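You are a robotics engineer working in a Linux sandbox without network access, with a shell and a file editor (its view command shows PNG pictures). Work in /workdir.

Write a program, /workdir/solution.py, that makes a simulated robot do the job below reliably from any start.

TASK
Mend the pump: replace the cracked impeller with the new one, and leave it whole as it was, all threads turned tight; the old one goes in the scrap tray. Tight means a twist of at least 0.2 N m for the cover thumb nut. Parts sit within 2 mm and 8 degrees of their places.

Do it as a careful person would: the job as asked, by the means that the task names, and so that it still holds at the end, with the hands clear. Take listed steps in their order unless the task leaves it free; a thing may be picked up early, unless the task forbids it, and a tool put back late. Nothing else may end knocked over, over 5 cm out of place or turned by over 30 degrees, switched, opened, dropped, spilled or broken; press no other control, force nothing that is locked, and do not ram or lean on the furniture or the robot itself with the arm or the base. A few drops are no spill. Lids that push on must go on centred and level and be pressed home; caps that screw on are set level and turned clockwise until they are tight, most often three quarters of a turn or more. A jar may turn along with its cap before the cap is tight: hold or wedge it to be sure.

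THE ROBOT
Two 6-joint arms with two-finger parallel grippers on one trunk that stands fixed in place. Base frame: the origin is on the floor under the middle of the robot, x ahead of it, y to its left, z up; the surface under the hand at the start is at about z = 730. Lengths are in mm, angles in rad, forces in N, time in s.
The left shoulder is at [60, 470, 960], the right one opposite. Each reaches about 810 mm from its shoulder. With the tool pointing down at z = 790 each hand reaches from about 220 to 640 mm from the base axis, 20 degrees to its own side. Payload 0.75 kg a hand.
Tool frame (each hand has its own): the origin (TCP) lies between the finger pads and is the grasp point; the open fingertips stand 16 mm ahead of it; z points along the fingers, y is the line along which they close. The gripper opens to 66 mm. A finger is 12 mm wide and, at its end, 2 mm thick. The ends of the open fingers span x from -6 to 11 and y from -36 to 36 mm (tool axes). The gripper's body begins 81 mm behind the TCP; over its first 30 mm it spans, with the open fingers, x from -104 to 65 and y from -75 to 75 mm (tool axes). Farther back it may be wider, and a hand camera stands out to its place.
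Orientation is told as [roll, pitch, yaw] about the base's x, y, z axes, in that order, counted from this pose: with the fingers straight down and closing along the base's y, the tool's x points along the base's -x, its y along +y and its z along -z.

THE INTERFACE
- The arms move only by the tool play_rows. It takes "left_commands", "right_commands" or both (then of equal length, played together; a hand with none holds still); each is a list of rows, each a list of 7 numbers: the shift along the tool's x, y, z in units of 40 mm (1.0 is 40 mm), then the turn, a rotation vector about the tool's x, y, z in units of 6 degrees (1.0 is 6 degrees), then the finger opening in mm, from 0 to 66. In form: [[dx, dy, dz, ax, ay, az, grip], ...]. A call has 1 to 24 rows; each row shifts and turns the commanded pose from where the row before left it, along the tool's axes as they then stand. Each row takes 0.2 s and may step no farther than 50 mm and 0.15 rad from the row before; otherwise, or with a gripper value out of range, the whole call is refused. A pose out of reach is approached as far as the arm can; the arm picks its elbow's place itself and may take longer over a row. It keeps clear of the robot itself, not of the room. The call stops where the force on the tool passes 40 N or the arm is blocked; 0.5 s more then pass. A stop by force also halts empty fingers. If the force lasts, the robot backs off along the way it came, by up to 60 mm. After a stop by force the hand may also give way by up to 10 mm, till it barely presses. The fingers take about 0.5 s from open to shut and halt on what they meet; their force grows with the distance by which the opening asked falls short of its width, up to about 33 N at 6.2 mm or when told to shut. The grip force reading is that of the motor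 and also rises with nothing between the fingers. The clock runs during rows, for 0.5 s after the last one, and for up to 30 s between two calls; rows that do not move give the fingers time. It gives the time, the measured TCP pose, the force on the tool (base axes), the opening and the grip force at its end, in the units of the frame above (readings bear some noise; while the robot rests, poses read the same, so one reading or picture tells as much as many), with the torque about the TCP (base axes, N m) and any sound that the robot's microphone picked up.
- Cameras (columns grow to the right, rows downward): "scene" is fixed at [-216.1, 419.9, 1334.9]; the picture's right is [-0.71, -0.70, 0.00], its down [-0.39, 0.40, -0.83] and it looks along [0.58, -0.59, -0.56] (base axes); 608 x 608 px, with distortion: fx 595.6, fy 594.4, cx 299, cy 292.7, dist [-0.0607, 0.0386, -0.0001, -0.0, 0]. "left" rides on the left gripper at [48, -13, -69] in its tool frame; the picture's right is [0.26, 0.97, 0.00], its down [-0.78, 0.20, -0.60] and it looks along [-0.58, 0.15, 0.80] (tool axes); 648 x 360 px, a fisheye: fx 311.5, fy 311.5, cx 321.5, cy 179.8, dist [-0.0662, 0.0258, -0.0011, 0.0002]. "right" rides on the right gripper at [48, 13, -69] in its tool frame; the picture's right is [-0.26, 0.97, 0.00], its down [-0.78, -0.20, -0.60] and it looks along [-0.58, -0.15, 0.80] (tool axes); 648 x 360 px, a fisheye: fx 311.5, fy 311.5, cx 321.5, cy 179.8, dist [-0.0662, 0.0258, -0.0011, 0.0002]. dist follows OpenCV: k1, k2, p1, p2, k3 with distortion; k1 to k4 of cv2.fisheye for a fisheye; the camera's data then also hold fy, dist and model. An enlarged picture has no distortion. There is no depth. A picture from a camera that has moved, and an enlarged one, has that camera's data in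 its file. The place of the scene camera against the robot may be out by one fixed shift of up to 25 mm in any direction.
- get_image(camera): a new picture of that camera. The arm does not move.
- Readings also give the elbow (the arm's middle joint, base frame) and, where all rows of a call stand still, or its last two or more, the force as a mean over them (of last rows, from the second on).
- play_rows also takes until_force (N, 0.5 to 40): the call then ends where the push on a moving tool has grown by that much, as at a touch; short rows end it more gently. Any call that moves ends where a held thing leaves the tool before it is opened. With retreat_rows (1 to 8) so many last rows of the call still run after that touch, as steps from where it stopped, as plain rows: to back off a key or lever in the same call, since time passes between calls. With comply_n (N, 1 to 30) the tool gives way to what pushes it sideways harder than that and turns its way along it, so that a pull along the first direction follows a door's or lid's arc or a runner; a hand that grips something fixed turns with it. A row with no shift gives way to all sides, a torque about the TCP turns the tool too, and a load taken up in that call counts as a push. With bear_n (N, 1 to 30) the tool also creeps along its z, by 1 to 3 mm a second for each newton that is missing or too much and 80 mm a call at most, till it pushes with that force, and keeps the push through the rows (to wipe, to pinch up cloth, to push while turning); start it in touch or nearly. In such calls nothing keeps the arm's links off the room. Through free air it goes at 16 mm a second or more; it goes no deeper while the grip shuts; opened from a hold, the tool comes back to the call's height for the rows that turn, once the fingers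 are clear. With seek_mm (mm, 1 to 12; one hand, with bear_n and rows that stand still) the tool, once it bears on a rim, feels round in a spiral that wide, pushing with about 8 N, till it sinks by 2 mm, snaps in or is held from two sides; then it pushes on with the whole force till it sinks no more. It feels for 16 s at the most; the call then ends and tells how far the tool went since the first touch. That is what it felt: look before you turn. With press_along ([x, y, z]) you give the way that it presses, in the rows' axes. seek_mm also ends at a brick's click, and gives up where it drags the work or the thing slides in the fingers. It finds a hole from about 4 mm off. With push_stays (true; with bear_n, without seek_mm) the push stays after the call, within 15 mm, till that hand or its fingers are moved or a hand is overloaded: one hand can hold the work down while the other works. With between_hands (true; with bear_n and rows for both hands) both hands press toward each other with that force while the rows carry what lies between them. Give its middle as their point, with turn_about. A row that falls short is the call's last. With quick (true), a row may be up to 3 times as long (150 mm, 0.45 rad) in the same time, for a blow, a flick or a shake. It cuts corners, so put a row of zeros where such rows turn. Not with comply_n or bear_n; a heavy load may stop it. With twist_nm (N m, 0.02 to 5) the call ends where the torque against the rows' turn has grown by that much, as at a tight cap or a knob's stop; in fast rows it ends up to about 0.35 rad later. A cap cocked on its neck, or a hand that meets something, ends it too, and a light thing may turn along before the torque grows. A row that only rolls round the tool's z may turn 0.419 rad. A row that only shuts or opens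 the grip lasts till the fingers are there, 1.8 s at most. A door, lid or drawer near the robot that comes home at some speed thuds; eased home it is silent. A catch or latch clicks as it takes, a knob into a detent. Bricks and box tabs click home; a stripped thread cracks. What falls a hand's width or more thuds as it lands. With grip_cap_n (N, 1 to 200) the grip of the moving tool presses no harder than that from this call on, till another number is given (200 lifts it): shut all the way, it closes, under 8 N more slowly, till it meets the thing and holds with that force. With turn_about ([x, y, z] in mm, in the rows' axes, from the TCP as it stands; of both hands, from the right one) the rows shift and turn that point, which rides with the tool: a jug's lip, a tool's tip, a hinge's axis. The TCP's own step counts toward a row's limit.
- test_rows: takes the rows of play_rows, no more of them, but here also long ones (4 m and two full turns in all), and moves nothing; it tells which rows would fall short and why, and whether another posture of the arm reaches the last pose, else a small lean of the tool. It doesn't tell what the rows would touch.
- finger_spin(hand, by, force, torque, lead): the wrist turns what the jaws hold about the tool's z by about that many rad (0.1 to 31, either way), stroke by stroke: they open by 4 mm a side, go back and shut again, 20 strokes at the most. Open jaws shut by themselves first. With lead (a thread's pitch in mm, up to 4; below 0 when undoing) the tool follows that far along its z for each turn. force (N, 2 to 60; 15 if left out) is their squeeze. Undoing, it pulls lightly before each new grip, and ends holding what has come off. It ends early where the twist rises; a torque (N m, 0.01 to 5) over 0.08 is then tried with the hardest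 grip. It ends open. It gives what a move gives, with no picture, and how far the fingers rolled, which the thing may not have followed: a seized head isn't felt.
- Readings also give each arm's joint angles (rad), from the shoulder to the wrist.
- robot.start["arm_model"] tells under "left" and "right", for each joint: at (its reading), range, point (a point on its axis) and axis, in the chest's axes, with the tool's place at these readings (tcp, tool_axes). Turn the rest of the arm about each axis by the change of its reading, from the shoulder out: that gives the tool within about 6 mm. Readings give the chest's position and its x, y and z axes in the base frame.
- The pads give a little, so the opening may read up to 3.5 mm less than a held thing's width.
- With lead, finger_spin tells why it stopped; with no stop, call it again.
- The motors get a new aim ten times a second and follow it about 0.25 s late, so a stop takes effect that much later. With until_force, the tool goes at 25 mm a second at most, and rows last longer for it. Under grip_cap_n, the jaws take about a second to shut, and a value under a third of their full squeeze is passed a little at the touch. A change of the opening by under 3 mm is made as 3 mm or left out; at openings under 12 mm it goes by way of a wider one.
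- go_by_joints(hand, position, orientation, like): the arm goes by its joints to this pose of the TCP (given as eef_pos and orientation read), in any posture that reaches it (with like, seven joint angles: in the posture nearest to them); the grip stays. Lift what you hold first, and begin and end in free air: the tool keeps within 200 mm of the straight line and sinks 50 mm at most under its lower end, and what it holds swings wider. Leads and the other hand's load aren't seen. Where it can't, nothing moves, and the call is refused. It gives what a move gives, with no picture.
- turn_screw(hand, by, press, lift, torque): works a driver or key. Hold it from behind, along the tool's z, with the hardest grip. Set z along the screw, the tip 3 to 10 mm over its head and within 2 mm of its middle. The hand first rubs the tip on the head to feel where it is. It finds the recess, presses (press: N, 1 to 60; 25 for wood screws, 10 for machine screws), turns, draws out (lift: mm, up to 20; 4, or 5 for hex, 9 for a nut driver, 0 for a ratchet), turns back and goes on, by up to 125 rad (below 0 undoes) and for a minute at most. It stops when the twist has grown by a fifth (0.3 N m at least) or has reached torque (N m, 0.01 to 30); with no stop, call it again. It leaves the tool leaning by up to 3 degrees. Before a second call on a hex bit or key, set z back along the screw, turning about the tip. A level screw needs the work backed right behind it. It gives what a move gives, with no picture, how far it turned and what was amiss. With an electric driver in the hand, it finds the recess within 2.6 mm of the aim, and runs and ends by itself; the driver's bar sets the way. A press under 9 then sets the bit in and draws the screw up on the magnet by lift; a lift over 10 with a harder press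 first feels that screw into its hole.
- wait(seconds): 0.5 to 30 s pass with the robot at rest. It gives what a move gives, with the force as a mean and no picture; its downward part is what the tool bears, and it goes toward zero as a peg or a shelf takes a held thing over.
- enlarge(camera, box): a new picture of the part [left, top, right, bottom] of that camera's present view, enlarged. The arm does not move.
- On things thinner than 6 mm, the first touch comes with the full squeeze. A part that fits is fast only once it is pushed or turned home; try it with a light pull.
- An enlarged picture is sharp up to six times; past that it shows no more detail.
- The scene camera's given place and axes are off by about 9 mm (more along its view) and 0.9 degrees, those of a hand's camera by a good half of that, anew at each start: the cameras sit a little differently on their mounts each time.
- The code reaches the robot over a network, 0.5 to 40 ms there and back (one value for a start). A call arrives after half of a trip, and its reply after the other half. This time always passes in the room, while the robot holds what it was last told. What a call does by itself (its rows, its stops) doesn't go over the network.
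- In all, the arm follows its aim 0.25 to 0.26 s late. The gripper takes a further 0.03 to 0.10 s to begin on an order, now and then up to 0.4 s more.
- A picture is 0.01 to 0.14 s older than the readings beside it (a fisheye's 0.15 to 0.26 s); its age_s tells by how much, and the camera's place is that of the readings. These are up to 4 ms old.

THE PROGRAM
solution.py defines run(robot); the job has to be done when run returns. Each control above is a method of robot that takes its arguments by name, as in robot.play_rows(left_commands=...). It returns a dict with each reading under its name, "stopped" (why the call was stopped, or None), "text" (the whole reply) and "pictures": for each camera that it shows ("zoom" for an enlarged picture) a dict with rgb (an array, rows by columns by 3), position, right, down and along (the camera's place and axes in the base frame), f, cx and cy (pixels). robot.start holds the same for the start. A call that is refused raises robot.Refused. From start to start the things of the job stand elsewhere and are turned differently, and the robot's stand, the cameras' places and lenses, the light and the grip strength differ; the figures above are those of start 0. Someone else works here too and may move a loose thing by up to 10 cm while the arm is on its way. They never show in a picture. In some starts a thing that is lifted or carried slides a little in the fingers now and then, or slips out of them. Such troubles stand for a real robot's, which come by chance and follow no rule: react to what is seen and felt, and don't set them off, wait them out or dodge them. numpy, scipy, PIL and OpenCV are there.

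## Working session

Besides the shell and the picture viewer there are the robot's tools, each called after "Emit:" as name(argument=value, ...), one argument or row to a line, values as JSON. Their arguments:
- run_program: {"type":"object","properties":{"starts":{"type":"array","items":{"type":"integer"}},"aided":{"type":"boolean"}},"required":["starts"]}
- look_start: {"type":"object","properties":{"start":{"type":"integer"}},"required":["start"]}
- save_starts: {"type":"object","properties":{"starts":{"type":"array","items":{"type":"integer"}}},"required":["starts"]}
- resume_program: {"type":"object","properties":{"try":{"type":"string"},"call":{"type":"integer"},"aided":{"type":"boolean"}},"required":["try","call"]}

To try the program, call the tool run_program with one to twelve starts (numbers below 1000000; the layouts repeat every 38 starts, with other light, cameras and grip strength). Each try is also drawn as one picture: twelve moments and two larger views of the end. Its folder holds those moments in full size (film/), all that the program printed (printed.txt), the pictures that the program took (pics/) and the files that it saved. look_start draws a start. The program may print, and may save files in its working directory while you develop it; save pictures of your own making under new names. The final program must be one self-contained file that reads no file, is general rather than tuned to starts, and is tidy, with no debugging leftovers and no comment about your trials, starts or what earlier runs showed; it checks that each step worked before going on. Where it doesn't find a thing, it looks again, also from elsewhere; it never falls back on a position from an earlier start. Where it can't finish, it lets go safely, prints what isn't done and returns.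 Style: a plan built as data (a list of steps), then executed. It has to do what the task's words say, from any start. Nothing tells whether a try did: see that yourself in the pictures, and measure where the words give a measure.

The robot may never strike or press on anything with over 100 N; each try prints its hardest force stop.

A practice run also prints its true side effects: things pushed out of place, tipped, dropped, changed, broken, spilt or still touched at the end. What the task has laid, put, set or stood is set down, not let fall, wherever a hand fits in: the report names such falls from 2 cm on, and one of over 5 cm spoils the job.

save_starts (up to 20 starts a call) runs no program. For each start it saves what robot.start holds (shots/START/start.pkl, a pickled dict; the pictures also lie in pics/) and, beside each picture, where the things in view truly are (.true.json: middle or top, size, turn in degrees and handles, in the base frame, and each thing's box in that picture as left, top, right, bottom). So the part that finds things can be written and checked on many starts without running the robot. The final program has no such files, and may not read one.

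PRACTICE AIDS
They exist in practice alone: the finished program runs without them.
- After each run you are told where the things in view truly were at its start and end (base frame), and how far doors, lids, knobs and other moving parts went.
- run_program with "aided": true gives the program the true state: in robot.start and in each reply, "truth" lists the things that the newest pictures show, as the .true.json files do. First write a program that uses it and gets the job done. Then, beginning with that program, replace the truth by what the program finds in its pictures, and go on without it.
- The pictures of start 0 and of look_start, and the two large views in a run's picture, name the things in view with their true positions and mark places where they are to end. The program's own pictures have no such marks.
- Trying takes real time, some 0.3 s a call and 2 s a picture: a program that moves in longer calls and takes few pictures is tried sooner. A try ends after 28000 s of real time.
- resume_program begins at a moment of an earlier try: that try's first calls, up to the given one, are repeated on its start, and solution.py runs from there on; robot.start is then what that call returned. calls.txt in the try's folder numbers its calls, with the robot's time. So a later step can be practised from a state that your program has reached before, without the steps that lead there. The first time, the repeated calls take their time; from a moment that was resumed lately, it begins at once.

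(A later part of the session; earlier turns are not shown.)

```bash
cd /workdir; cat runs/022_start0/dev.txt | cut -c1-260 | grep -v "^.*spot" | sed -n 1,230p
```

```text
[7 17s] l pump OK 0.86/441 arm [-0.  -1.   0.1  0.1 -0.1 -3.7]  
[10 24s] l pump OK 0.77/471 arm [ 0.3  0.4  0.7  0.3 -0.2  0.1]  
[14 35s] r pump OK 0.92/507 arm [-9.2 12.4 -0.4  0.2 -2.1 -0.9]  
[17 42s] r pump OK 0.88/608 arm [ 0.1 -0.8  0.3 -0.1 -0.2  0. ]  
[21 51s] l pump OK 0.95/63 arm [-1.   0.8  0.4 -0.4 -0.2 -0.2]  
[25 59s] r pump OK 0.89/79 arm [ 0.1 -0.6  0.4  0.2 -0.2 -0. ]  
[29 67s] l pump OK 0.90/273 arm [-0.1  0.7 -0.3  0.   0.1 -0.1]  
[33 75s] r pump OK 0.82/186 arm [-0.4  1.2 -1.5  0.  -0.1 -0. ]  
[33 75s] DONE find the pump, the new impeller and the scrap tray cpu 31.9
[38 88s] l pump OK 0.63/422 arm [-1.   0.1  0.7  0.3 -0.2  0.2]  
[41 90s] l pump OK 0.82/422 arm [-0.3  0.6  0.1  0.2 -0.   0. ]  
[42 92s]    settled 0 [ 0.32 -0.15 -0.79] [-0.3  -0.15  0.02]
[43 94s] grip left thumb nut F=[-0.2, 0.5, 0.2] M=[0.09, -0.29, 0.04] open=24.8 ff=33.4 lag=[ 1. -6.  2.  2. -5. -0.]
[44 97s] stroke 0.0 -0.02 T(350,99,823 y-40 t0) F=[-2.0, 2.1, 1.5] M=[-0.1, -0.35, -0.03] open=24.8 ff=33.4 lag=[ 1. -5.  3.  4. -7. 14.]
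[46 102s]    settled 0 [ 0.22 -0.58 -0.29] [-0.39 -0.15  0.83]
[47 103s] grip left thumb nut F=[-0.3, 0.5, -0.4] M=[0.04, 0.15, -0.02] open=24.5 ff=32.6 lag=[ 1. -4.  1. -0. -3.  7.]
[48 106s] stroke 0.89 -0.03 T(350,99,824 y-80 t0) F=[1.7, -0.7, 4.3] M=[0.01, -0.26, -0.04] open=24.5 ff=32.9 lag=[-0. -6.  5.  5. -8. 16.]
[50 110s]    settled 0 [-0.62 -0.17 -0.21] [-0.33  0.03  1.06]
[51 111s] grip left thumb nut F=[0.0, -1.2, 0.5] M=[0.26, -0.05, -0.08] open=24.1 ff=33.1 lag=[ 0. -5.  1.  1. -4.  6.]
[52 115s] stroke 1.78 -0.0 T(350,99,825 y-120 t0) F=[-1.2, 0.3, 1.2] M=[0.25, -0.14, -0.01] open=24.1 ff=33.2 lag=[-1. -3.  1.  5. -6. 12.]
[54 119s]    settled 0 [-0.66  0.36 -0.14] [-0.29  0.28  1.12]
[55 120s] grip left thumb nut F=[-0.6, 0.4, -1.5] M=[0.05, -0.06, -0.07] open=24.8 ff=32.2 lag=[ 2. -5.  2.  0. -6.  7.]
[56 124s] stroke 2.67 -0.04 T(350,99,826 y-159 t0) F=[-0.2, 1.6, 3.9] M=[0.0, -0.07, -0.04] open=24.8 ff=33.3 lag=[-0. -4.  3.  3. -8. 16.]
[58 128s]    settled 0 [-0.87  0.96 -0.25] [-0.26  0.33  1.4 ]
[59 129s] grip left thumb nut F=[2.4, -1.8, 2.9] M=[0.08, 0.15, -0.04] open=24.5 ff=33.0 lag=[ 1. -4. -0.  6.  0. -2.]
[60 133s] stroke 3.57 -0.02 T(350,99,826 y159 t0) F=[1.0, -0.8, 0.2] M=[0.15, 0.0, -0.02] open=24.5 ff=33.1 lag=[-1. -3.  1.  4. -3. 16.]
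[63 138s]    settled 1 [-0.14  1.09 -0.07] [-0.06  0.11  1.  ]
[64 139s] grip left thumb nut F=[0.0, 0.0, 0.2] M=[0.12, -0.05, 0.0] open=24.1 ff=33.5 lag=[ 3. -6.  3.  3. -6.  3.]
[65 143s] stroke 4.46 -0.01 T(350,99,827 y120 t0) F=[-0.9, 1.4, 0.0] M=[0.24, -0.07, -0.02] open=24.1 ff=33.1 lag=[ 1. -4.  3.  4. -7. 13.]
[67 147s]    settled 0 [0.38 1.18 0.03] [-0.12  0.01  0.77]
[68 148s] grip left thumb nut F=[-1.8, 1.9, 0.2] M=[-0.09, -0.01, -0.02] open=24.8 ff=33.5 lag=[ 2. -5.  1.  6. -4.  1.]
[69 152s] stroke 5.35 0.03 T(350,99,828 y80 t0) F=[-0.2, 1.5, -0.2] M=[0.09, 0.11, 0.03] open=24.8 ff=33.0 lag=[ 2. -3.  1.  5. -7. 13.]
[71 156s]    settled 0 [ 0.39  0.57 -0.11] [-0.19 -0.09  0.42]
[72 157s] grip left thumb nut F=[-0.2, 0.0, 1.0] M=[0.13, 0.04, -0.05] open=24.8 ff=32.7 lag=[ 2. -5.  1.  2. -3.  6.]
[73 161s] stroke 6.24 0.04 T(350,99,828 y42 t0) F=[2.9, -2.4, -0.1] M=[0.14, 0.12, 0.04] open=24.8 ff=32.9 lag=[ 1. -4. -0.  3. -2. 10.]
[74 162s] pull 4.65 T(349,99,833 y43 t0) F=[-0.4, 0.7, -5.2] M=[-0.13, -0.18, -0.01] open=24.8 ff=33.4 lag=[  2. -32.  -2.   2.  -2.   3.]
[78 166s] l hold left thumb nut 0.77/159 waist [ 0.3 -0.  10.5] change [-0.   0.2  0.1] (344.7,105.8,844.0 y0.0 t0.8) T(348,101,850 y43 t1) open 24.8
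[78 166s] l pump OK 0.67/141 arm [-0.1 -0.  -0.   0.1 -0.1  0. ]  
[78 166s] DONE unscrew the left thumb nut cpu 33.14
[78 166s] choose left thumb nut 4.08 ('left', array([431.46, 245.17, 730.  ]))
[82 173s] l hold left thumb nut 0.74/158 waist [ 0.2 -0.1 10.3] change [ 0. -1.  0.] (431.1,243.4,756.1 y-90.0 t0.8) T(435,238,761 y-47 t1) open 24.8
[82 173s] l pump no 0.00/0 arm [0. 0. 0. 0. 0. 0.]  
[84 176s] down left thumb nut 2.15 F=[-6.1, 3.6, 9.6] M=[0.19, 0.18, -0.04] open=24.8 ff=33.2 lag=[-6. 19. -5. -1. -9. -2.]
[88 180s] l pump no 0.00/0 arm [0. 0. 0. 0. 0. 0.]  
[88 180s] l resight left thumb nut OK 0.90/157 arm [ 0.1 -0.   0.3  0.   0.   0. ] (432.8,242.7,730.0 y-90.3 t0.0) T(436,237,737 y-48 t0)
[88 180s] DONE lay the left thumb nut aside cpu 33.77
[93 189s] r pump OK 0.71/316 arm [-0.6 -0.3 -0.3 -0.2 -0.4  0.1]  
[96 192s] r pump OK 0.79/314 arm [ 0.3 -0.1  0.4 -0.1 -0.1  0. ]  
[101 198s]    settled 4 [-0.75 -0.5   0.9 ] [-0.11 -0.14  0.13]
[102 200s] grip right thumb nut F=[-3.1, -3.4, 0.7] M=[0.03, -0.21, 0.02] open=24.1 ff=32.0 lag=[ 1. -4.  7. -1. -8. -2.]
[103 203s] stroke 0.0 0.01 T(350,-9,823 y-39 t0) F=[-2.7, -2.8, 0.3] M=[-0.13, -0.02, 0.01] open=24.1 ff=32.6 lag=[ -0.  -1.   7.   3.  -8. -10.]
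[105 208s]    settled 0 [-0.44 -1.03  0.99] [-0.24 -0.2  -0.49]
[106 209s] grip right thumb nut F=[-2.8, -2.7, 0.4] M=[-0.06, -0.1, -0.01] open=24.8 ff=32.6 lag=[ 1. -4.  7.  1. -7. -4.]
[107 212s] stroke 0.89 -0.04 T(350,-9,824 y-78 t0) F=[1.2, 1.1, 2.9] M=[-0.3, 0.01, -0.03] open=24.8 ff=32.9 lag=[  1.  -2.   6.   3.  -8. -11.]
[109 217s]    settled 0 [-0.84 -0.52  1.98] [-0.24 -0.25 -0.66]
[110 218s] grip right thumb nut F=[2.3, 4.8, 3.4] M=[-0.26, 0.05, 0.0] open=24.5 ff=33.0 lag=[-0. -3.  7.  1. -4. -3.]
[111 221s] stroke 1.78 -0.0 T(350,-9,825 y-121 t0) F=[3.5, 6.3, 3.5] M=[-0.4, 0.06, 0.01] open=24.1 ff=32.5 lag=[  0.  -2.   6.   2.  -3. -15.]
[115 228s]    settled 2 [0.1  0.48 0.93] [ 0.37 -0.28  0.43]
[116 229s] grip right thumb nut F=[7.0, 10.0, 5.8] M=[-0.32, 0.17, -0.01] open=24.1 ff=32.8 lag=[ 1. -2.  3.  2.  1. -1.]
[117 233s] stroke 2.67 -0.03 T(350,-9,826 y-159 t0) F=[-0.1, -0.5, 2.3] M=[0.07, -0.27, -0.03] open=24.1 ff=33.3 lag=[-0. -1.  4.  3.  1. -5.]
[120 238s]    settled 1 [0.92 0.77 1.83] [ 0.35 -0.39  0.32]
[121 239s] grip right thumb nut F=[2.7, 3.6, 2.0] M=[-0.23, 0.04, -0.02] open=24.8 ff=33.0 lag=[ 1. -3.  8.  5. -4. -2.]
[122 243s] stroke 3.57 -0.05 T(350,-9,826 y161 t0) F=[0.6, 0.8, 5.0] M=[0.03, -0.03, -0.05] open=24.8 ff=33.1 lag=[  0.  -3.  10.   4.  -6. -11.]
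[125 248s]    settled 1 [0.85 0.28 0.74] [ 0.43 -0.53  0.44]
[126 250s] grip right thumb nut F=[3.8, 4.4, 3.5] M=[-0.27, 0.06, 0.01] open=24.8 ff=32.7 lag=[ 1. -2.  9.  4. -4. -3.]
[127 253s] stroke 4.46 -0.07 T(350,-9,827 y120 t0) F=[-2.3, -2.3, 1.1] M=[0.13, -0.2, -0.07] open=24.8 ff=32.7 lag=[  1.  -0.   7.   3.  -3. -11.]
[129 258s]    settled 0 [0.01 0.34 1.8 ] [ 0.24 -0.35  0.2 ]
[130 259s] grip right thumb nut F=[2.4, 3.8, 2.7] M=[-0.24, 0.12, -0.04] open=24.1 ff=32.9 lag=[-0. -3.  9.  3. -6. -5.]
[131 262s] stroke 5.35 -0.04 T(350,-9,828 y81 t1) F=[-0.8, -0.2, 1.8] M=[0.07, -0.05, -0.04] open=24.1 ff=32.5 lag=[  0.  -1.   8.   0.  -4. -15.]
[136 270s]    settled 3 [-0.71 -0.05 -0.45] [ 0.41 -0.16  0.03]
[137 272s] grip right thumb nut F=[-5.5, -9.2, 0.6] M=[0.18, -0.17, -0.01] open=24.8 ff=33.5 lag=[  1.  -4.  11.  -1. -11.  -2.]
[138 275s] stroke 6.24 0.01 T(350,-9,828 y42 t1) F=[-0.1, -1.0, 3.1] M=[0.12, -0.06, 0.01] open=24.8 ff=33.0 lag=[ -2.  -4.  12.   3. -10. -15.]
[139 276s] pull 4.33 T(350,-9,832 y43 t1) F=[-1.8, -2.7, -4.4] M=[0.22, -0.16, 0.0] open=24.8 ff=33.1 lag=[ -1. -23.  -1.   1.   1.  -4.]
[143 280s] r hold right thumb nut 0.91/156 waist [ 0.7 -0.3 12.1] change [-0.1  0.6 -0.4] (343.1,-8.9,837.1 y0.4 t1.5) T(347,-14,845 y43 t3) open 24.8
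[143 280s] r pump OK 0.77/180 arm [-0.5  0.2  0.2 -0.2 -0.2  0.1]  
[143 280s] DONE unscrew the right thumb nut cpu 34.87
[143 280s] choose right thumb nut 1.95 ('right', array([416.46, -84.83, 730.  ]))
[149 291s] r hold right thumb nut 0.73/157 waist [ 1.1 -0.2 11. ] change [ 0.1 -1.7  0. ] (415.7,-84.0,762.8 y-179.8 t1.7) T(419,-88,768 y-137 t2) open 24.8
[149 291s] r pump OK 0.77/85 arm [ 0.8 -1.3 -0.1  0.2 -0.  -0. ]  
[151 295s] down right thumb nut 1.15 F=[2.1, 3.6, 13.1] M=[-0.34, 0.15, -0.02] open=24.8 ff=32.9 lag=[-2. 23.  4. -8. -3. -5.]
[155 299s] r pump OK 0.80/59 arm [ 0.  -0.2 -0.   0.  -0.  -0. ]  
[155 299s] r resight right thumb nut OK 0.83/154 arm [ 0.  -0.  -0.1  0.  -0.   0. ] (416.6,-82.1,730.0 y179.7 t0.0) T(420,-85,737 y-138 t0)
[155 299s] DONE lay the right thumb nut aside cpu 35.75
[155 299s] choose cover 7.45 ('right', array([ 341.46, -114.83,  730.  ]))
[159 304s] r pump OK 0.89/181 arm [-0.5  0.4 -0.1 -0.2 -0.1  0. ]  
[162 307s] r pump OK 0.83/238 arm [-0.5  0.6  0.1 -0.2 -0.   0.1]  
[163 309s]    settled 0 [-0.47 -0.78  0.23] [ 0.08  0.04 -0.02]
[164 311s] grip cover F=[-0.9, -1.5, -0.7] M=[-0.02, 0.01, 0.0] open=29.6 ff=32.4 lag=[-0. -8. -0.  4.  1. -3.]
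[168 316s] r hold cover 0.77/175 waist [ 2.7 -0.1  9.9] change [-0.   0.8  0.7] (344.9,48.6,838.7 y-0.8 t2.5) T(348,43,849 y0 t1) open 29.6
[168 316s] r pump no 0.45/81 arm [ 0.2 -0.   0.   0.   0.1 -0. ]  
[168 316s] choose cover 4.92 ('right', array([ 341.46, -114.83,  730.  ]))
[173 322s] r hold cover 0.82/175 waist [ 3.4 -0.1  9.9] change [-0.3 -0.9 -0.7] (341.1,-116.2,755.6 y30.6 t1.1) T(345,-119,764 y31 t2) open 29.6
[173 322s] r pump no 0.45/382 arm [ 0.3  0.8  0.8 -0.2  0.1 -0.1]  
[175 326s] down cover 2.06 F=[-6.4, -7.8, 7.9] M=[-0.02, 0.12, -0.01] open=29.6 ff=33.1 lag=[-2. 18.  0. -0. -5. -6.]
[179 330s] r pump no 0.52/409 arm [ 0.5  0.8  0.5 -0.3  0.1 -0.1]  
[179 330s] r resight cover OK 1.00/142 arm [-0.1  0.1  1.3 -0.1 -0.  -0. ] (343.9,-110.7,730.1 y30.2 t0.0) T(347,-114,741 y30 t0)
[179 330s] DONE lay the cover aside cpu 38.85
[179 330s] choose cracked impeller 3.6 ('left', array([335.96, 199.51, 733.91]))
[184 340s] l pump OK 0.78/711 arm [-0.6  0.2  0.2  0.5 -0.1 -0.1]  
[187 343s] l pump OK 0.78/764 arm [-0.2 -0.3  0.3  0.2 -0.  -0.1]  
[190 347s]    settled 2 [ 0.75 -0.16  0.53] [-0.54 -0.46 -0.01]
[191 348s] grip cracked impeller F=[2.3, -3.3, 2.7] M=[0.1, 0.18, 0.04] open=16.0 ff=33.0 lag=[ 1. -5.  3.  5. -4. -2.]
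[195 354s] l hold cracked impeller 0.73/241 waist [ 2.1 -0.1 11. ] change [-0.3 -1.2 -0.2] (345.2,52.4,835.3 y0.1 t0.3) T(349,48,858 y0 t0) open 16.3
[195 354s] l pump OK 0.74/524 arm [ 0.1  0.2  0.   0.  -0.  -0. ]  
[195 354s] choose cracked impeller 3.75 ('left', array([335.96, 199.51, 733.91]))
[199 358s] l hold cracked impeller 0.71/241 waist [ 2.2 -0.1 11. ] change [-0.1 -0.3  0. ] (334.3,197.0,850.4 y14.5 t0.5) T(337,192,871 y14 t0) open 16.3
[199 358s] l pump OK 0.81/103 arm [ 0.6  0.1  0.3 -0.1  0.2  0.1]  
[199 358s] l resight scrap tray OK 0.99/76 arm [-0.1 -0.1  0.5  0.  -0.   0. ] (336.0,201.7,730.0 y0.0 t0.0) T(340,195,741 y0 t0)
[202 362s] l hold cracked impeller 0.74/243 waist [ 2.1 -0.1 10.5] change [0.1 0.6 0. ] (337.0,200.7,761.8 y14.8 t0.2) T(341,195,783 y15 t1) open 16.3
[202 362s] l pump OK 0.80/85 arm [ 0.9  0.4  0.3 -0.1  0.1  0.1]  
[204 365s] down cracked impeller 1.19 F=[-0.7, 0.2, 10.7] M=[0.43, 0.11, 0.05] open=16.3 ff=32.8 lag=[  1.  16.   9.   0. -13.  -4.]
[208 369s] l pump OK 0.91/95 arm [ 0.  -0.   0.2 -0.   0.1  0. ]  
[208 369s] l resight cracked impeller OK 0.83/241 arm [ 0.1 -0.   0.3  0.  -0.1 -0. ] (336.9,201.1,734.1 y14.8 t0.0) T(341,194,756 y15 t0)
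[208 369s] DONE put the cracked impeller in the scrap tray cpu 42.68
[208 369s] choose new impeller 6.36 ('right', array([346.46,  50.17, 782.  ]))
[214 381s] r pump no 0.79/18 arm [-0.3  0.6  0.3 -0.2 -0.  -0.3]  
[214 381s] r resight new impeller OK 0.81/236 arm [-0.1  0.   0.1  0.   0.1 -0. ] (268.0,-198.1,730.0 y-22.2 t0.0) T(271,-202,752 y-142 t0)
[217 384s] r pump no 0.96/45 arm [-0.6  1.1  0.2 -0.2 -0.  -0.3]  
[217 384s] r resight new impeller OK 0.87/281 arm [-0.  -0.1  0.6 -0.  -0.1 -0. ] (267.9,-198.1,730.1 y-22.3 t0.0) T(271,-202,752 y-142 t0)
[220 389s]    settled 2 [-0.53  0.25  0.61] [-0.03 -0.06 -0.04]
[222 393s] grip new impeller F=[2.3, 1.9, 0.9] M=[-0.09, 0.18, 0.05] open=17.0 ff=2.6 lag=[  1.   1.  -1. -14.   3.  11.]
[226 398s] r hold new impeller 0.63/229 waist [-0.7 -0.7 13.9] change [-0.9  2.8 -1.8] (270.5,-197.5,844.7 y-19.7 t3.1) T(274,-204,869 y-141 t1) open 16.7
[226 398s] r pump no 0.97/28 arm [-0.   0.6  0.4 -0.2  0.1 -0.1]  
[226 398s] choose new impeller 3.58 ('right', array([346.46,  50.17, 782.  ]))
[230 404s] r hold new impeller 0.55/227 waist [-1.1 -0.7 14.9] change [-0.1  1.3 -1.6] (345.4,48.1,821.5 y-58.4 t2.2) T(346,42,847 y179 t3) open 16.3
[230 404s] r pump OK 0.62/386 arm [-0.6  0.3  0.4 -0.3 -0.1  0. ]  
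[236 413s]    settled 5 [-0.4  -0.26 -1.07] [-0.02 -0.06  0.16]
[237 414s]   lower 31.43 [-0.05  0.71 31.43  0.24  0.08 -0.21] T(347,42,839 y178 t4) F=[0.0, 1.1, 2.6] M=[-0.2, 0.16, -0.02] open=16.3 ff=1.8 lag=[ 1.  8. 13.  6. -7. -8.]
[238 416s]   lower 28.33 [-0.03  0.7  28.33  0.24  0.08 -0.2 ] T(348,42,836 y178 t4) F=[1.4, 2.5, 1.6] M=[-0.16, 0.15, 0.01] open=16.3 ff=2.0 lag=[ 1.  8. 12.  7. -7. -8.]
[239 417s]   lower 27.0 [-0.14  0.72 27.    0.15  0.01 -0.2 ] T(347,42,835 y178 t4) F=[1.2, 1.5, 2.3] M=[-0.21, 0.18, 0.0] open=16.3 ff=2.4 lag=[  1.   6.  15.   8. -11.  -9.]
[240 419s]   lower 24.14 [-0.36  1.11 24.14  0.35  0.03 -0.23] T(348,43,832 y178 t4) F=[3.1, 3.1, 3.6] M=[-0.25, 0.1, 0.02] open=16.3 ff=2.0 lag=[  0.   8.  14.   9.  -7. -10.]
[241 420s]   lower 23.87 [-0.59  1.28 23.87  0.44  0.1  -0.12] T(348,43,832 y178 t4) F=[-1.4, -0.7, 2.3] M=[-0.11, 0.09, 0.03] open=16.3 ff=2.5 lag=[-2.  9. 13.  8. -5. -8.]
[242 421s]   lower 20.02 [-0.52  1.29 20.02  0.31 -0.01 -0.12] T(348,43,828 y178 t4) F=[0.7, 2.8, 2.5] M=[-0.21, 0.14, 0.05] open=16.3 ff=2.9 lag=[-2.  5. 16.  9. -7. -8.]
[243 423s]   lower 18.63 [-0.26  1.4  18.63  0.35  0.03 -0.12] T(349,43,827 y178 t6) F=[3.2, 4.7, 3.1] M=[-0.19, 0.08, 0.06] open=16.7 ff=4.0 lag=[-1.  6. 15.  8. -6. -7.]
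[244 424s]   lower 16.33 [-0.2   1.09 16.33  0.32  0.07 -0.21] T(349,43,824 y178 t6) F=[-0.4, 1.6, 2.6] M=[-0.13, 0.13, -0.02] open=17.3 ff=5.9 lag=[-1.  9. 14.  8. -8. -9.]
[245 426s]   lower 15.15 [-0.24  1.55 15.15  0.44  0.1  -0.11] T(349,43,823 y178 t6) F=[2.1, 3.7, 3.2] M=[-0.16, 0.09, 0.02] open=17.3 ff=6.2 lag=[-1.  8. 12.  8. -3. -6.]
[246 427s]   lower 13.58 [-0.39  1.45 13.58  0.53  0.18 -0.22] T(349,43,822 y178 t6) F=[2.8, 3.1, 4.3] M=[-0.15, 0.12, 0.03] open=17.3 ff=7.0 lag=[-2. 12. 10.  8. -3. -9.]
[247 428s]   lower 13.67 [-0.51  1.51 13.67  0.42  0.3  -0.18] T(349,43,822 y178 t6) F=[-6.7, -9.8, 0.0] M=[0.13, -0.13, 0.0] open=17.3 ff=6.4 lag=[-0. 10. -6.  4.  5. -5.]
[248 430s]   lower 14.35 [-0.44  1.62 14.35  0.41  0.14 -0.15] T(349,43,822 y178 t6) F=[-4.3, -6.8, 0.7] M=[0.09, 0.05, -0.01] open=17.3 ff=6.2 lag=[ 0. 12. -2.  7.  0. -7.]
[250 430s] r hold new impeller 0.51/241 waist [ 0.6 -0.5 12. ] change [-0.4 -3.9  1.6] (347.0,51.4,798.5 y-61.6 t4.3) T(349,43,822 y178 t6) open 17.3
[250 430s] r pump OK 0.94/367 arm [ 0.1  0.1  0.4 -0.1  0.  -0. ]  
[253 435s] r hold new impeller 0.68/269 waist [ 1.6 -0.3 10.5] change [ 0.3 -1.6  0.3] (346.2,51.1,818.5 y-61.7 t5.7) T(349,43,841 y178 t6) open 17.3
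[253 435s] r pump OK 0.70/331 arm [-0.2 -0.1  0.  -0.   0.  -0. ]  
[258 442s]    settled 4 [-0.17  0.15  0.82] [ 0.04  0.17 -0.06]
[259 443s]   lower 26.44 [-0.51 -0.7  26.44 -0.15  0.01  0.06] T(349,44,832 y-180 t1) F=[2.0, 2.3, 1.4] M=[-0.23, 0.07, 0.04] open=17.3 ff=6.4 lag=[  1.   5.  17.   2. -10.   2.]
[260 444s]   lower 22.18 [-0.42 -0.48 22.18  0.1   0.09 -0.01] T(349,44,827 y-180 t1) F=[3.6, 5.3, 4.7] M=[-0.21, 0.06, 0.0] open=17.3 ff=6.0 lag=[ 0.  9.  9.  3. -2.  1.]
[261 446s]   lower 21.92 [-1.12  0.93 21.92  0.31  0.29 -0.41] T(350,45,827 y-180 t1) F=[-3.6, -5.4, 4.0] M=[-0.33, 0.1, 0.01] open=17.3 ff=7.2 lag=[ 1. 12.  2.  3. -7. -6.]
[262 447s]   lower 17.39 [-0.77  0.28 17.39  0.22  0.05 -0.09] T(350,45,822 y-180 t1) F=[0.8, 0.3, 3.4] M=[-0.18, 0.11, 0.01] open=17.3 ff=6.3 lag=[-0.  9. 15.  5. -6. -7.]
[263 448s]   lower 14.89 [-0.65  0.35 14.89  0.26  0.08  0.03] T(350,45,820 y-180 t1) F=[2.0, 3.3, 3.7] M=[-0.2, 0.12, 0.01] open=17.3 ff=6.6 lag=[ 0. 10. 13.  5. -5. -4.]
[264 450s]   lower 11.45 [-0.18 -0.23 11.45  0.09 -0.07  0.03] T(349,45,816 y-180 t1) F=[-1.0, -3.1, 2.3] M=[-0.15, 0.15, 0.0] open=17.3 ff=6.4 lag=[ 0.  8. 11.  6. -7. -4.]
[265 451s]   lower 8.47 [-0.22 -0.17  8.47  0.18  0.    0.09] T(349,45,814 y-180 t2) F=[0.1, 0.5, 3.4] M=[-0.15, 0.08, -0.02] open=17.3 ff=6.7 lag=[ 0. 10. 11.  5. -5. -2.]
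[266 453s]   lower 6.68 [-1.1   0.73  6.68  0.3   0.12  0.03] T(350,45,812 y-180 t1) F=[-1.5, -3.4, 1.9] M=[-0.23, 0.1, -0.02] open=17.7 ff=3.6 lag=[-0.  9.  2.  5. -6. -3.]
[267 454s]   lower 3.09 [-0.47  0.37  3.09  0.3   0.12  0.04] T(350,45,808 y-180 t1) F=[2.1, 3.8, 2.1] M=[-0.15, 0.14, 0.01] open=17.7 ff=3.7 lag=[ 1.  9.  9.  5.  0. -2.]
[268 456s]   lower -0.5 [-0.31  0.16 -0.5  -0.11 -0.1  -0.06] T(350,45,805 y-180 t1) F=[-6.5, -11.6, -0.3] M=[0.26, -0.11, 0.04] open=17.7 ff=3.4 lag=[ 1.  3.  9.  5. -7. -4.]
[269 457s]   lower -1.35 [-0.1   1.07 -1.35  0.21 -0.04 -0.09] T(350,45,804 y-180 t0) F=[3.3, 3.3, 13.2] M=[-0.34, 0.24, 0.07] open=17.7 ff=4.4 lag=[  1.   9.  20.   7. -13.  -6.]
[270 459s]   lower -1.31 [-0.16  1.3  -1.31  0.38  0.11  0.03] T(350,45,804 y-180 t0) F=[1.7, 2.0, 14.3] M=[-0.37, 0.29, 0.03] open=17.7 ff=3.8 lag=[  2.  16.  17.   6. -12.  -3.]
[272 460s] r hold new impeller 0.35/160 waist [ 1.6 -0.2 10.3] change [-0.  -0.2 -0.1] (347.5,50.9,781.0 y-59.9 t0.6) T(350,45,804 y-180 t0) open 17.7
[272 460s] r pump OK 0.94/355 arm [ 0.   0.3  0.1 -0.  -0.   0. ]  
[276 465s] r pump OK 0.78/705 arm [-0.1  0.   0.1 -0.  -0.1 -0.1]  
[276 465s] r seated new impeller [-0.04 -0.23  0.61  0.07  0.17 -0.4 ] OK 0.62/262 arm [-0.  0.  0.  0.  0. -0.] (346.2,50.1,782.6 y-60.4 t0.2) T(350,45,804 y179 t0)
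[276 465s] DONE fit the new impeller cpu 52.66
[276 465s] choose cover 5.41 ('right', array([346.46,  50.17, 810.  ]))
[281 471s] r pump OK 0.66/336 arm [ 0.7  0.6 -0.2 -0.2  0.  -0.1]  
[281 471s] r resight cover OK 0.95/135 arm [ 0.  -0.   0.1 -0.  -0.  -0. ] (343.0,-111.1,730.2 y30.2 t0.0) T(347,-114,741 y30 t0)
[284 475s] r pump OK 0.66/432 arm [0.2 0.1 0.2 0.  0.  0. ]  
[284 475s] r resight cover OK 0.89/172 arm [-0.  -0.   0.1 -0.  -0.   0. ] (343.1,-111.3,730.2 y30.3 t0.1) T(347,-114,741 y30 t0)
[288 480s]    settled 3 [-0.39 -0.46  0.37] [ 0.11 -0.48 -0.26]
[289 481s] grip cover F=[-3.4, -3.8, 0.5] M=[0.13, -0.13, -0.09] open=29.6 ff=32.4 lag=[-2. -3. -0. -4.  3.  2.]
[293 486s] r hold cover 0.78/168 waist [ 2.3 -0.1 10.3] change [-0.  -0.4  0.2] (341.5,-116.6,841.5 y30.1 t1.4) T(345,-120,852 y30 t1) open 29.6
[293 486s] r pump no 0.52/277 arm [-0.2  0.3 -0.2 -0.  -0.1 -0.1]  
[293 486s] choose cover 2.87 ('right', array([346.46,  50.17, 810.  ]))
[297 491s] r hold cover 0.78/161 waist [ 2.2 -0.1 10.3] change [-0.   0.7  0. ] (296.0,77.8,846.0 y-0.5 t1.2) T(299,73,857 y-1 t1) open 29.6
[297 491s] r pump no 0.33/780 arm [-0.4  0.3 -0.1  0.  -0.1  0. ]  
[301 495s] r hold cover 0.75/180 waist [ 2.4 -0.1 10.4] change [-0.2 -0.3 -0.5] (346.8,50.4,839.2 y0.2 t0.4) T(350,46,850 y0 t0) open 29.6
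[301 495s] r pump no 0.03/474 arm [-0.   0.1  0.  -0.  -0.   0. ]  
[303 498s]    settled 1 [-0.14  0.06 -1.03] [-0.07 -0.23  0.21]
[304 500s]   lower 17.64 [ 0.26  0.36 17.64  0.17  0.17 -0.21] T(350,46,838 y-1 t0) F=[-2.0, -3.6, 1.4] M=[-0.25, 0.19, 0.0] open=29.6 ff=33.1 lag=[ 2.  4.  3.  3. -6. -1.]
[305 501s]   lower 16.84 [ 0.05  0.66 16.84  0.17  0.17 -0.21] T(350,46,837 y-1 t0) F=[-2.2, -5.0, 3.7] M=[-0.14, 0.24, 0.06] open=29.6 ff=32.7 lag=[  2.   6.   7.   3. -12.  -1.]
[306 503s]   lower 16.74 [ 0.25  0.75 16.74  0.17  0.17 -0.21] T(350,46,837 y-1 t0) F=[0.5, 0.6, 10.2] M=[-0.32, 0.31, 0.09] open=29.6 ff=33.1 lag=[  2.   8.  11.   3. -19.  -1.]
[308 504s] r hold cover 0.83/177 waist [ 2.2 -0.1 10.2] change [0.1 0.6 0.7] (346.7,50.9,826.9 y-0.8 t0.6) T(350,46,837 y-1 t0) open 29.6
[308 504s] r pump no 0.53/89 arm [-0.2 -0.  -0.1 -0.1  0.  -0. ]  
[311 507s] r hold cover 0.85/178 waist [ 2.2 -0.1 10. ] change [0.  0.3 0.3] (346.7,50.9,834.0 y-1.1 t1.2) T(351,46,844 y-1 t0) open 29.6
[311 507s] r pump no 0.73/52 arm [-0.2  0.  -0.1 -0.1 -0.   0. ]  
[313 510s]    settled 1 [-0.03 -0.34  0.55] [ 0.03 -0.15  0.04]
[314 511s]   lower 16.98 [-0.15  0.08 16.98  0.12  0.07 -0.03] T(350,46,837 y0 t1) F=[0.7, 1.5, 0.0] M=[-0.29, 0.12, 0.02] open=29.6 ff=32.9 lag=[  2.  -1.  11.   5. -12.  -6.]
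[315 512s]   lower 14.78 [-0.35 -0.33 14.78  0.12  0.07 -0.03] T(350,45,835 y0 t1) F=[0.2, -0.6, 1.0] M=[-0.22, 0.08, 0.06] open=29.6 ff=33.0 lag=[  2.   1.   8.   5. -10.  -6.]
[316 514s]   lower 13.47 [-0.06  0.16 13.47  0.12  0.07 -0.03] T(350,46,834 y0 t1) F=[-0.9, -1.9, 0.4] M=[-0.29, 0.16, -0.06] open=29.6 ff=32.9 lag=[  2.  -0.  11.   5. -14.  -6.]
[317 515s]   lower 11.31 [-0.02  0.12 11.31  0.32 -0.05 -0.03] T(350,46,832 y0 t1) F=[0.5, 0.4, 0.9] M=[-0.3, 0.17, -0.06] open=29.6 ff=32.7 lag=[ 3.  5.  7.  5. -9. -5.]
[318 516s]   lower 10.97 [ 0.43  0.25 10.97  0.13  0.08 -0.43] T(350,46,831 y0 t1) F=[-7.2, -15.0, -1.2] M=[-0.05, 0.06, -0.1] open=29.6 ff=33.4 lag=[  2.  -0.   1.   6. -17. -13.]
[319 518s]   lower 8.99 [ 0.05  0.17  8.99  0.23  0.01 -0.2 ] T(350,46,829 y0 t1) F=[0.8, 0.4, 1.8] M=[-0.38, 0.1, -0.06] open=29.6 ff=32.2 lag=[  2.   3.  11.   5. -13.  -9.]
[320 519s]   lower 8.59 [-0.05  0.17  8.59  0.22  0.01 -0.08] T(350,46,829 y0 t1) F=[0.5, 1.1, 1.9] M=[-0.37, 0.14, -0.01] open=29.6 ff=33.3 lag=[  2.   3.  10.   5. -12.  -6.]
[321 520s]   lower 6.47 [0.13 0.21 6.47 0.12 0.06 0.03] T(350,46,827 y0 t1) F=[-2.1, -4.1, 0.0] M=[-0.27, 0.12, 0.0] open=29.6 ff=33.1 lag=[  2.   1.  13.   4. -17.  -4.]
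[322 522s]   lower 6.17 [0.13 0.21 6.17 0.12 0.06 0.03] T(350,46,826 y0 t1) F=[-1.3, -1.4, 0.5] M=[-0.36, 0.13, -0.04] open=29.6 ff=33.1 lag=[  2.   1.  15.   4. -17.  -4.]
[323 523s]   lower 4.4 [ 0.15  0.28  4.4   0.34 -0.    0.05] T(350,46,825 y0 t1) F=[0.6, 1.8, 2.1] M=[-0.34, 0.14, -0.03] open=29.6 ff=32.8 lag=[  2.   4.   9.   3. -11.  -2.]
[324 524s]   lower 4.05 [ 0.53  0.42  4.05  0.24  0.39 -0.35] T(350,46,824 y0 t1) F=[-10.0, -18.2, 0.3] M=[0.04, 0.02, -0.11] open=29.6 ff=33.0 lag=[  4.  -2.   4.  -1. -20.  -4.]
[325 526s]   lower 2.36 [ 0.08  0.2   2.36  0.18  0.17 -0.23] T(350,46,823 y0 t1) F=[-0.7, -0.2, 1.9] M=[-0.26, 0.19, -0.06] open=29.6 ff=32.7 lag=[  2.   2.  15.   3. -18.  -5.]
[326 527s]   lower 1.86 [ 0.08  0.2   1.86  0.18  0.17 -0.23] T(350,46,822 y0 t1) F=[-1.4, -2.2, 1.6] M=[-0.34, 0.14, -0.02] open=29.6 ff=32.7 lag=[  2.   1.  14.   3. -16.  -5.]
[327 529s]   lower 0.9 [ 0.22  0.27  0.9   0.38  0.05 -0.28] T(350,46,821 y0 t0) F=[2.1, 1.7, 3.5] M=[-0.43, 0.19, -0.04] open=29.6 ff=33.0 lag=[  2.   6.   9.   3. -12.  -6.]
[329 530s] r hold cover 0.80/154 waist [ 2.5 -0.1 10.1] change [ 0.2  0.9 -0.2] (346.5,50.0,810.6 y-0.1 t0.6) T(350,46,821 y0 t0) open 29.6
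[329 530s] r pump no 0.27/175 arm [-0.3 -0.1 -0.1 -0.1  0.  -0. ]  
[333 534s] r pump OK 0.92/185 arm [ 0.2  0.   0.6 -0.1 -0.1  0.1]  
[333 534s] r seated cover [-0.03 -0.08  0.15  0.17  0.3   0.16] OK 0.97/123 arm [-0.  0.  0.  0.  0. -0.] (346.4,50.1,810.1 y0.2 t0.3) T(350,46,821 y0 t0)
[333 534s] DONE fit the cover cpu 58.19
[333 534s] choose left thumb nut 0.44 ('left', False)
[338 543s] l pump no 0.00/0 arm [0. 0. 0. 0. 0. 0.]  
[338 543s] l resight left thumb nut OK 0.96/157 arm [-0.1 -0.  -0.3 -0.  -0.  -0. ] (431.7,242.7,730.0 y-90.3 t0.0) T(436,237,737 y-48 t0)
[341 546s] l pump no 0.00/0 arm [0. 0. 0. 0. 0. 0.]  
[341 546s] l resight left thumb nut OK 0.79/159 arm [ 0.  -0.   0.1  0.   0.   0. ] (432.0,243.2,730.0 y-90.3 t0.0) T(436,237,737 y-48 t0)
[346 552s]    settled 4 [-0.12 -0.47  0.88] [-0.22 -0.14 -0.02]
[347 554s] grip left thumb nut F=[-2.1, 1.3, 0.6] M=[-0.05, -0.14, -0.06] open=24.8 ff=33.0 lag=[-1. -0. -2. -9. -1.  8.]
[351 559s] l hold left thumb nut 0.81/165 waist [0.5 0.1 9.1] change [ 0.   0.6 -0.1] (425.8,245.7,841.7 y-90.2 t2.1) T(430,240,848 y-48 t2) open 24.8
[351 559s] l pump no 0.00/0 arm [0. 0. 0. 0. 0. 0.]  
[351 559s] choose left thumb nut 0.0 ('left', False)
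[356 566s] l hold left thumb nut 0.81/163 waist [0.5 0.1 9.2] change [-0.  -0.6 -0.1] (348.3,102.5,841.4 y4.1 t0.4) T(352,97,848 y46 t0) open 24.8
[356 566s] l pump OK 0.61/244 arm [ 0.   0.8 -0.4  0.3 -0.1  0.1]  
[359 570s]    settled 2 [ 0.1  -0.2   0.33] [ 0.26 -0.06 -0.15]
[360 571s]   lower 12.68 [ 1.05 -0.47 12.68 -0.18 -0.31 -0.14] T(352,99,834 y46 t1) F=[-2.7, 3.3, 3.7] M=[-0.08, -0.01, 0.04] open=24.8 ff=32.9 lag=[-0. 15. -3. -0. -4. -0.]
[361 572s]   lower 12.6 [ 1.19 -0.52 12.6  -0.33 -0.45 -0.03] T(352,98,834 y46 t1) F=[1.9, -0.1, 12.4] M=[0.13, 0.19, 0.02] open=24.8 ff=32.9 lag=[-0. 23.  5.  5. -7. -2.]
[363 574s] l hold left thumb nut 0.86/162 waist [0.6 0.1 9.1] change [-0.1  0.2  0. ] (347.9,103.6,827.7 y3.9 t0.7) T(352,98,834 y46 t1) open 24.8
[363 574s] l pump OK 0.67/188 arm [ 0.2  0.3  0.2  0.1 -0.   0. ]  
[366 576s] l hold left thumb nut 0.82/162 waist [0.6 0.1 9. ] change [-0.  0.  0.] (345.7,104.0,831.7 y3.9 t0.3) T(350,99,839 y46 t1) open 24.8
[366 576s] l pump OK 0.65/159 arm [-0.3 -0.3 -0.2  0.1 -0.1 -0. ]  
[369 580s]    settled 2 [-0.28  0.07 -1.33] [0.33 0.29 0.09]
[370 581s]   lower 12.54 [ 1.48 -0.89 12.54 -0.36 -0.55  0.19] T(352,98,834 y47 t1) F=[-5.9, 7.3, 0.6] M=[0.02, 0.06, 0.01] open=24.8 ff=33.2 lag=[ -2.  14. -10.   4.  -1.  -6.]
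[371 583s]   lower 12.62 [ 0.99 -1.14 12.62 -0.3  -0.25  0.31] T(351,98,834 y47 t1) F=[-3.6, 4.9, 3.5] M=[0.08, -0.04, -0.03] open=24.8 ff=33.5 lag=[-1. 17. -6.  2.  1. -7.]
[372 584s]   lower 12.35 [ 1.23 -1.32 12.35 -0.56 -0.41  0.31] T(351,97,834 y47 t1) F=[3.2, -3.6, 14.1] M=[0.13, 0.16, -0.01] open=24.8 ff=32.9 lag=[-1. 22.  7.  2. -7. -7.]
[374 585s] l hold left thumb nut 0.87/161 waist [0.6 0.1 9. ] change [-0.  -1.3 -0.1] (347.8,103.0,827.4 y4.4 t0.5) T(352,97,834 y47 t1) open 24.8
[374 585s] l pump OK 0.63/171 arm [ 0.2  0.4 -0.   0.   0.1  0. ]  
[377 588s] l hold left thumb nut 0.82/160 waist [ 0.9 -0.   8.6] change [-0.1  0.2  0.1] (346.2,103.9,832.0 y4.0 t0.8) T(350,99,838 y46 t1) open 24.8
[377 588s] l pump OK 0.69/157 arm [-0.1 -0.1 -0.2  0.1 -0.   0. ]  
```

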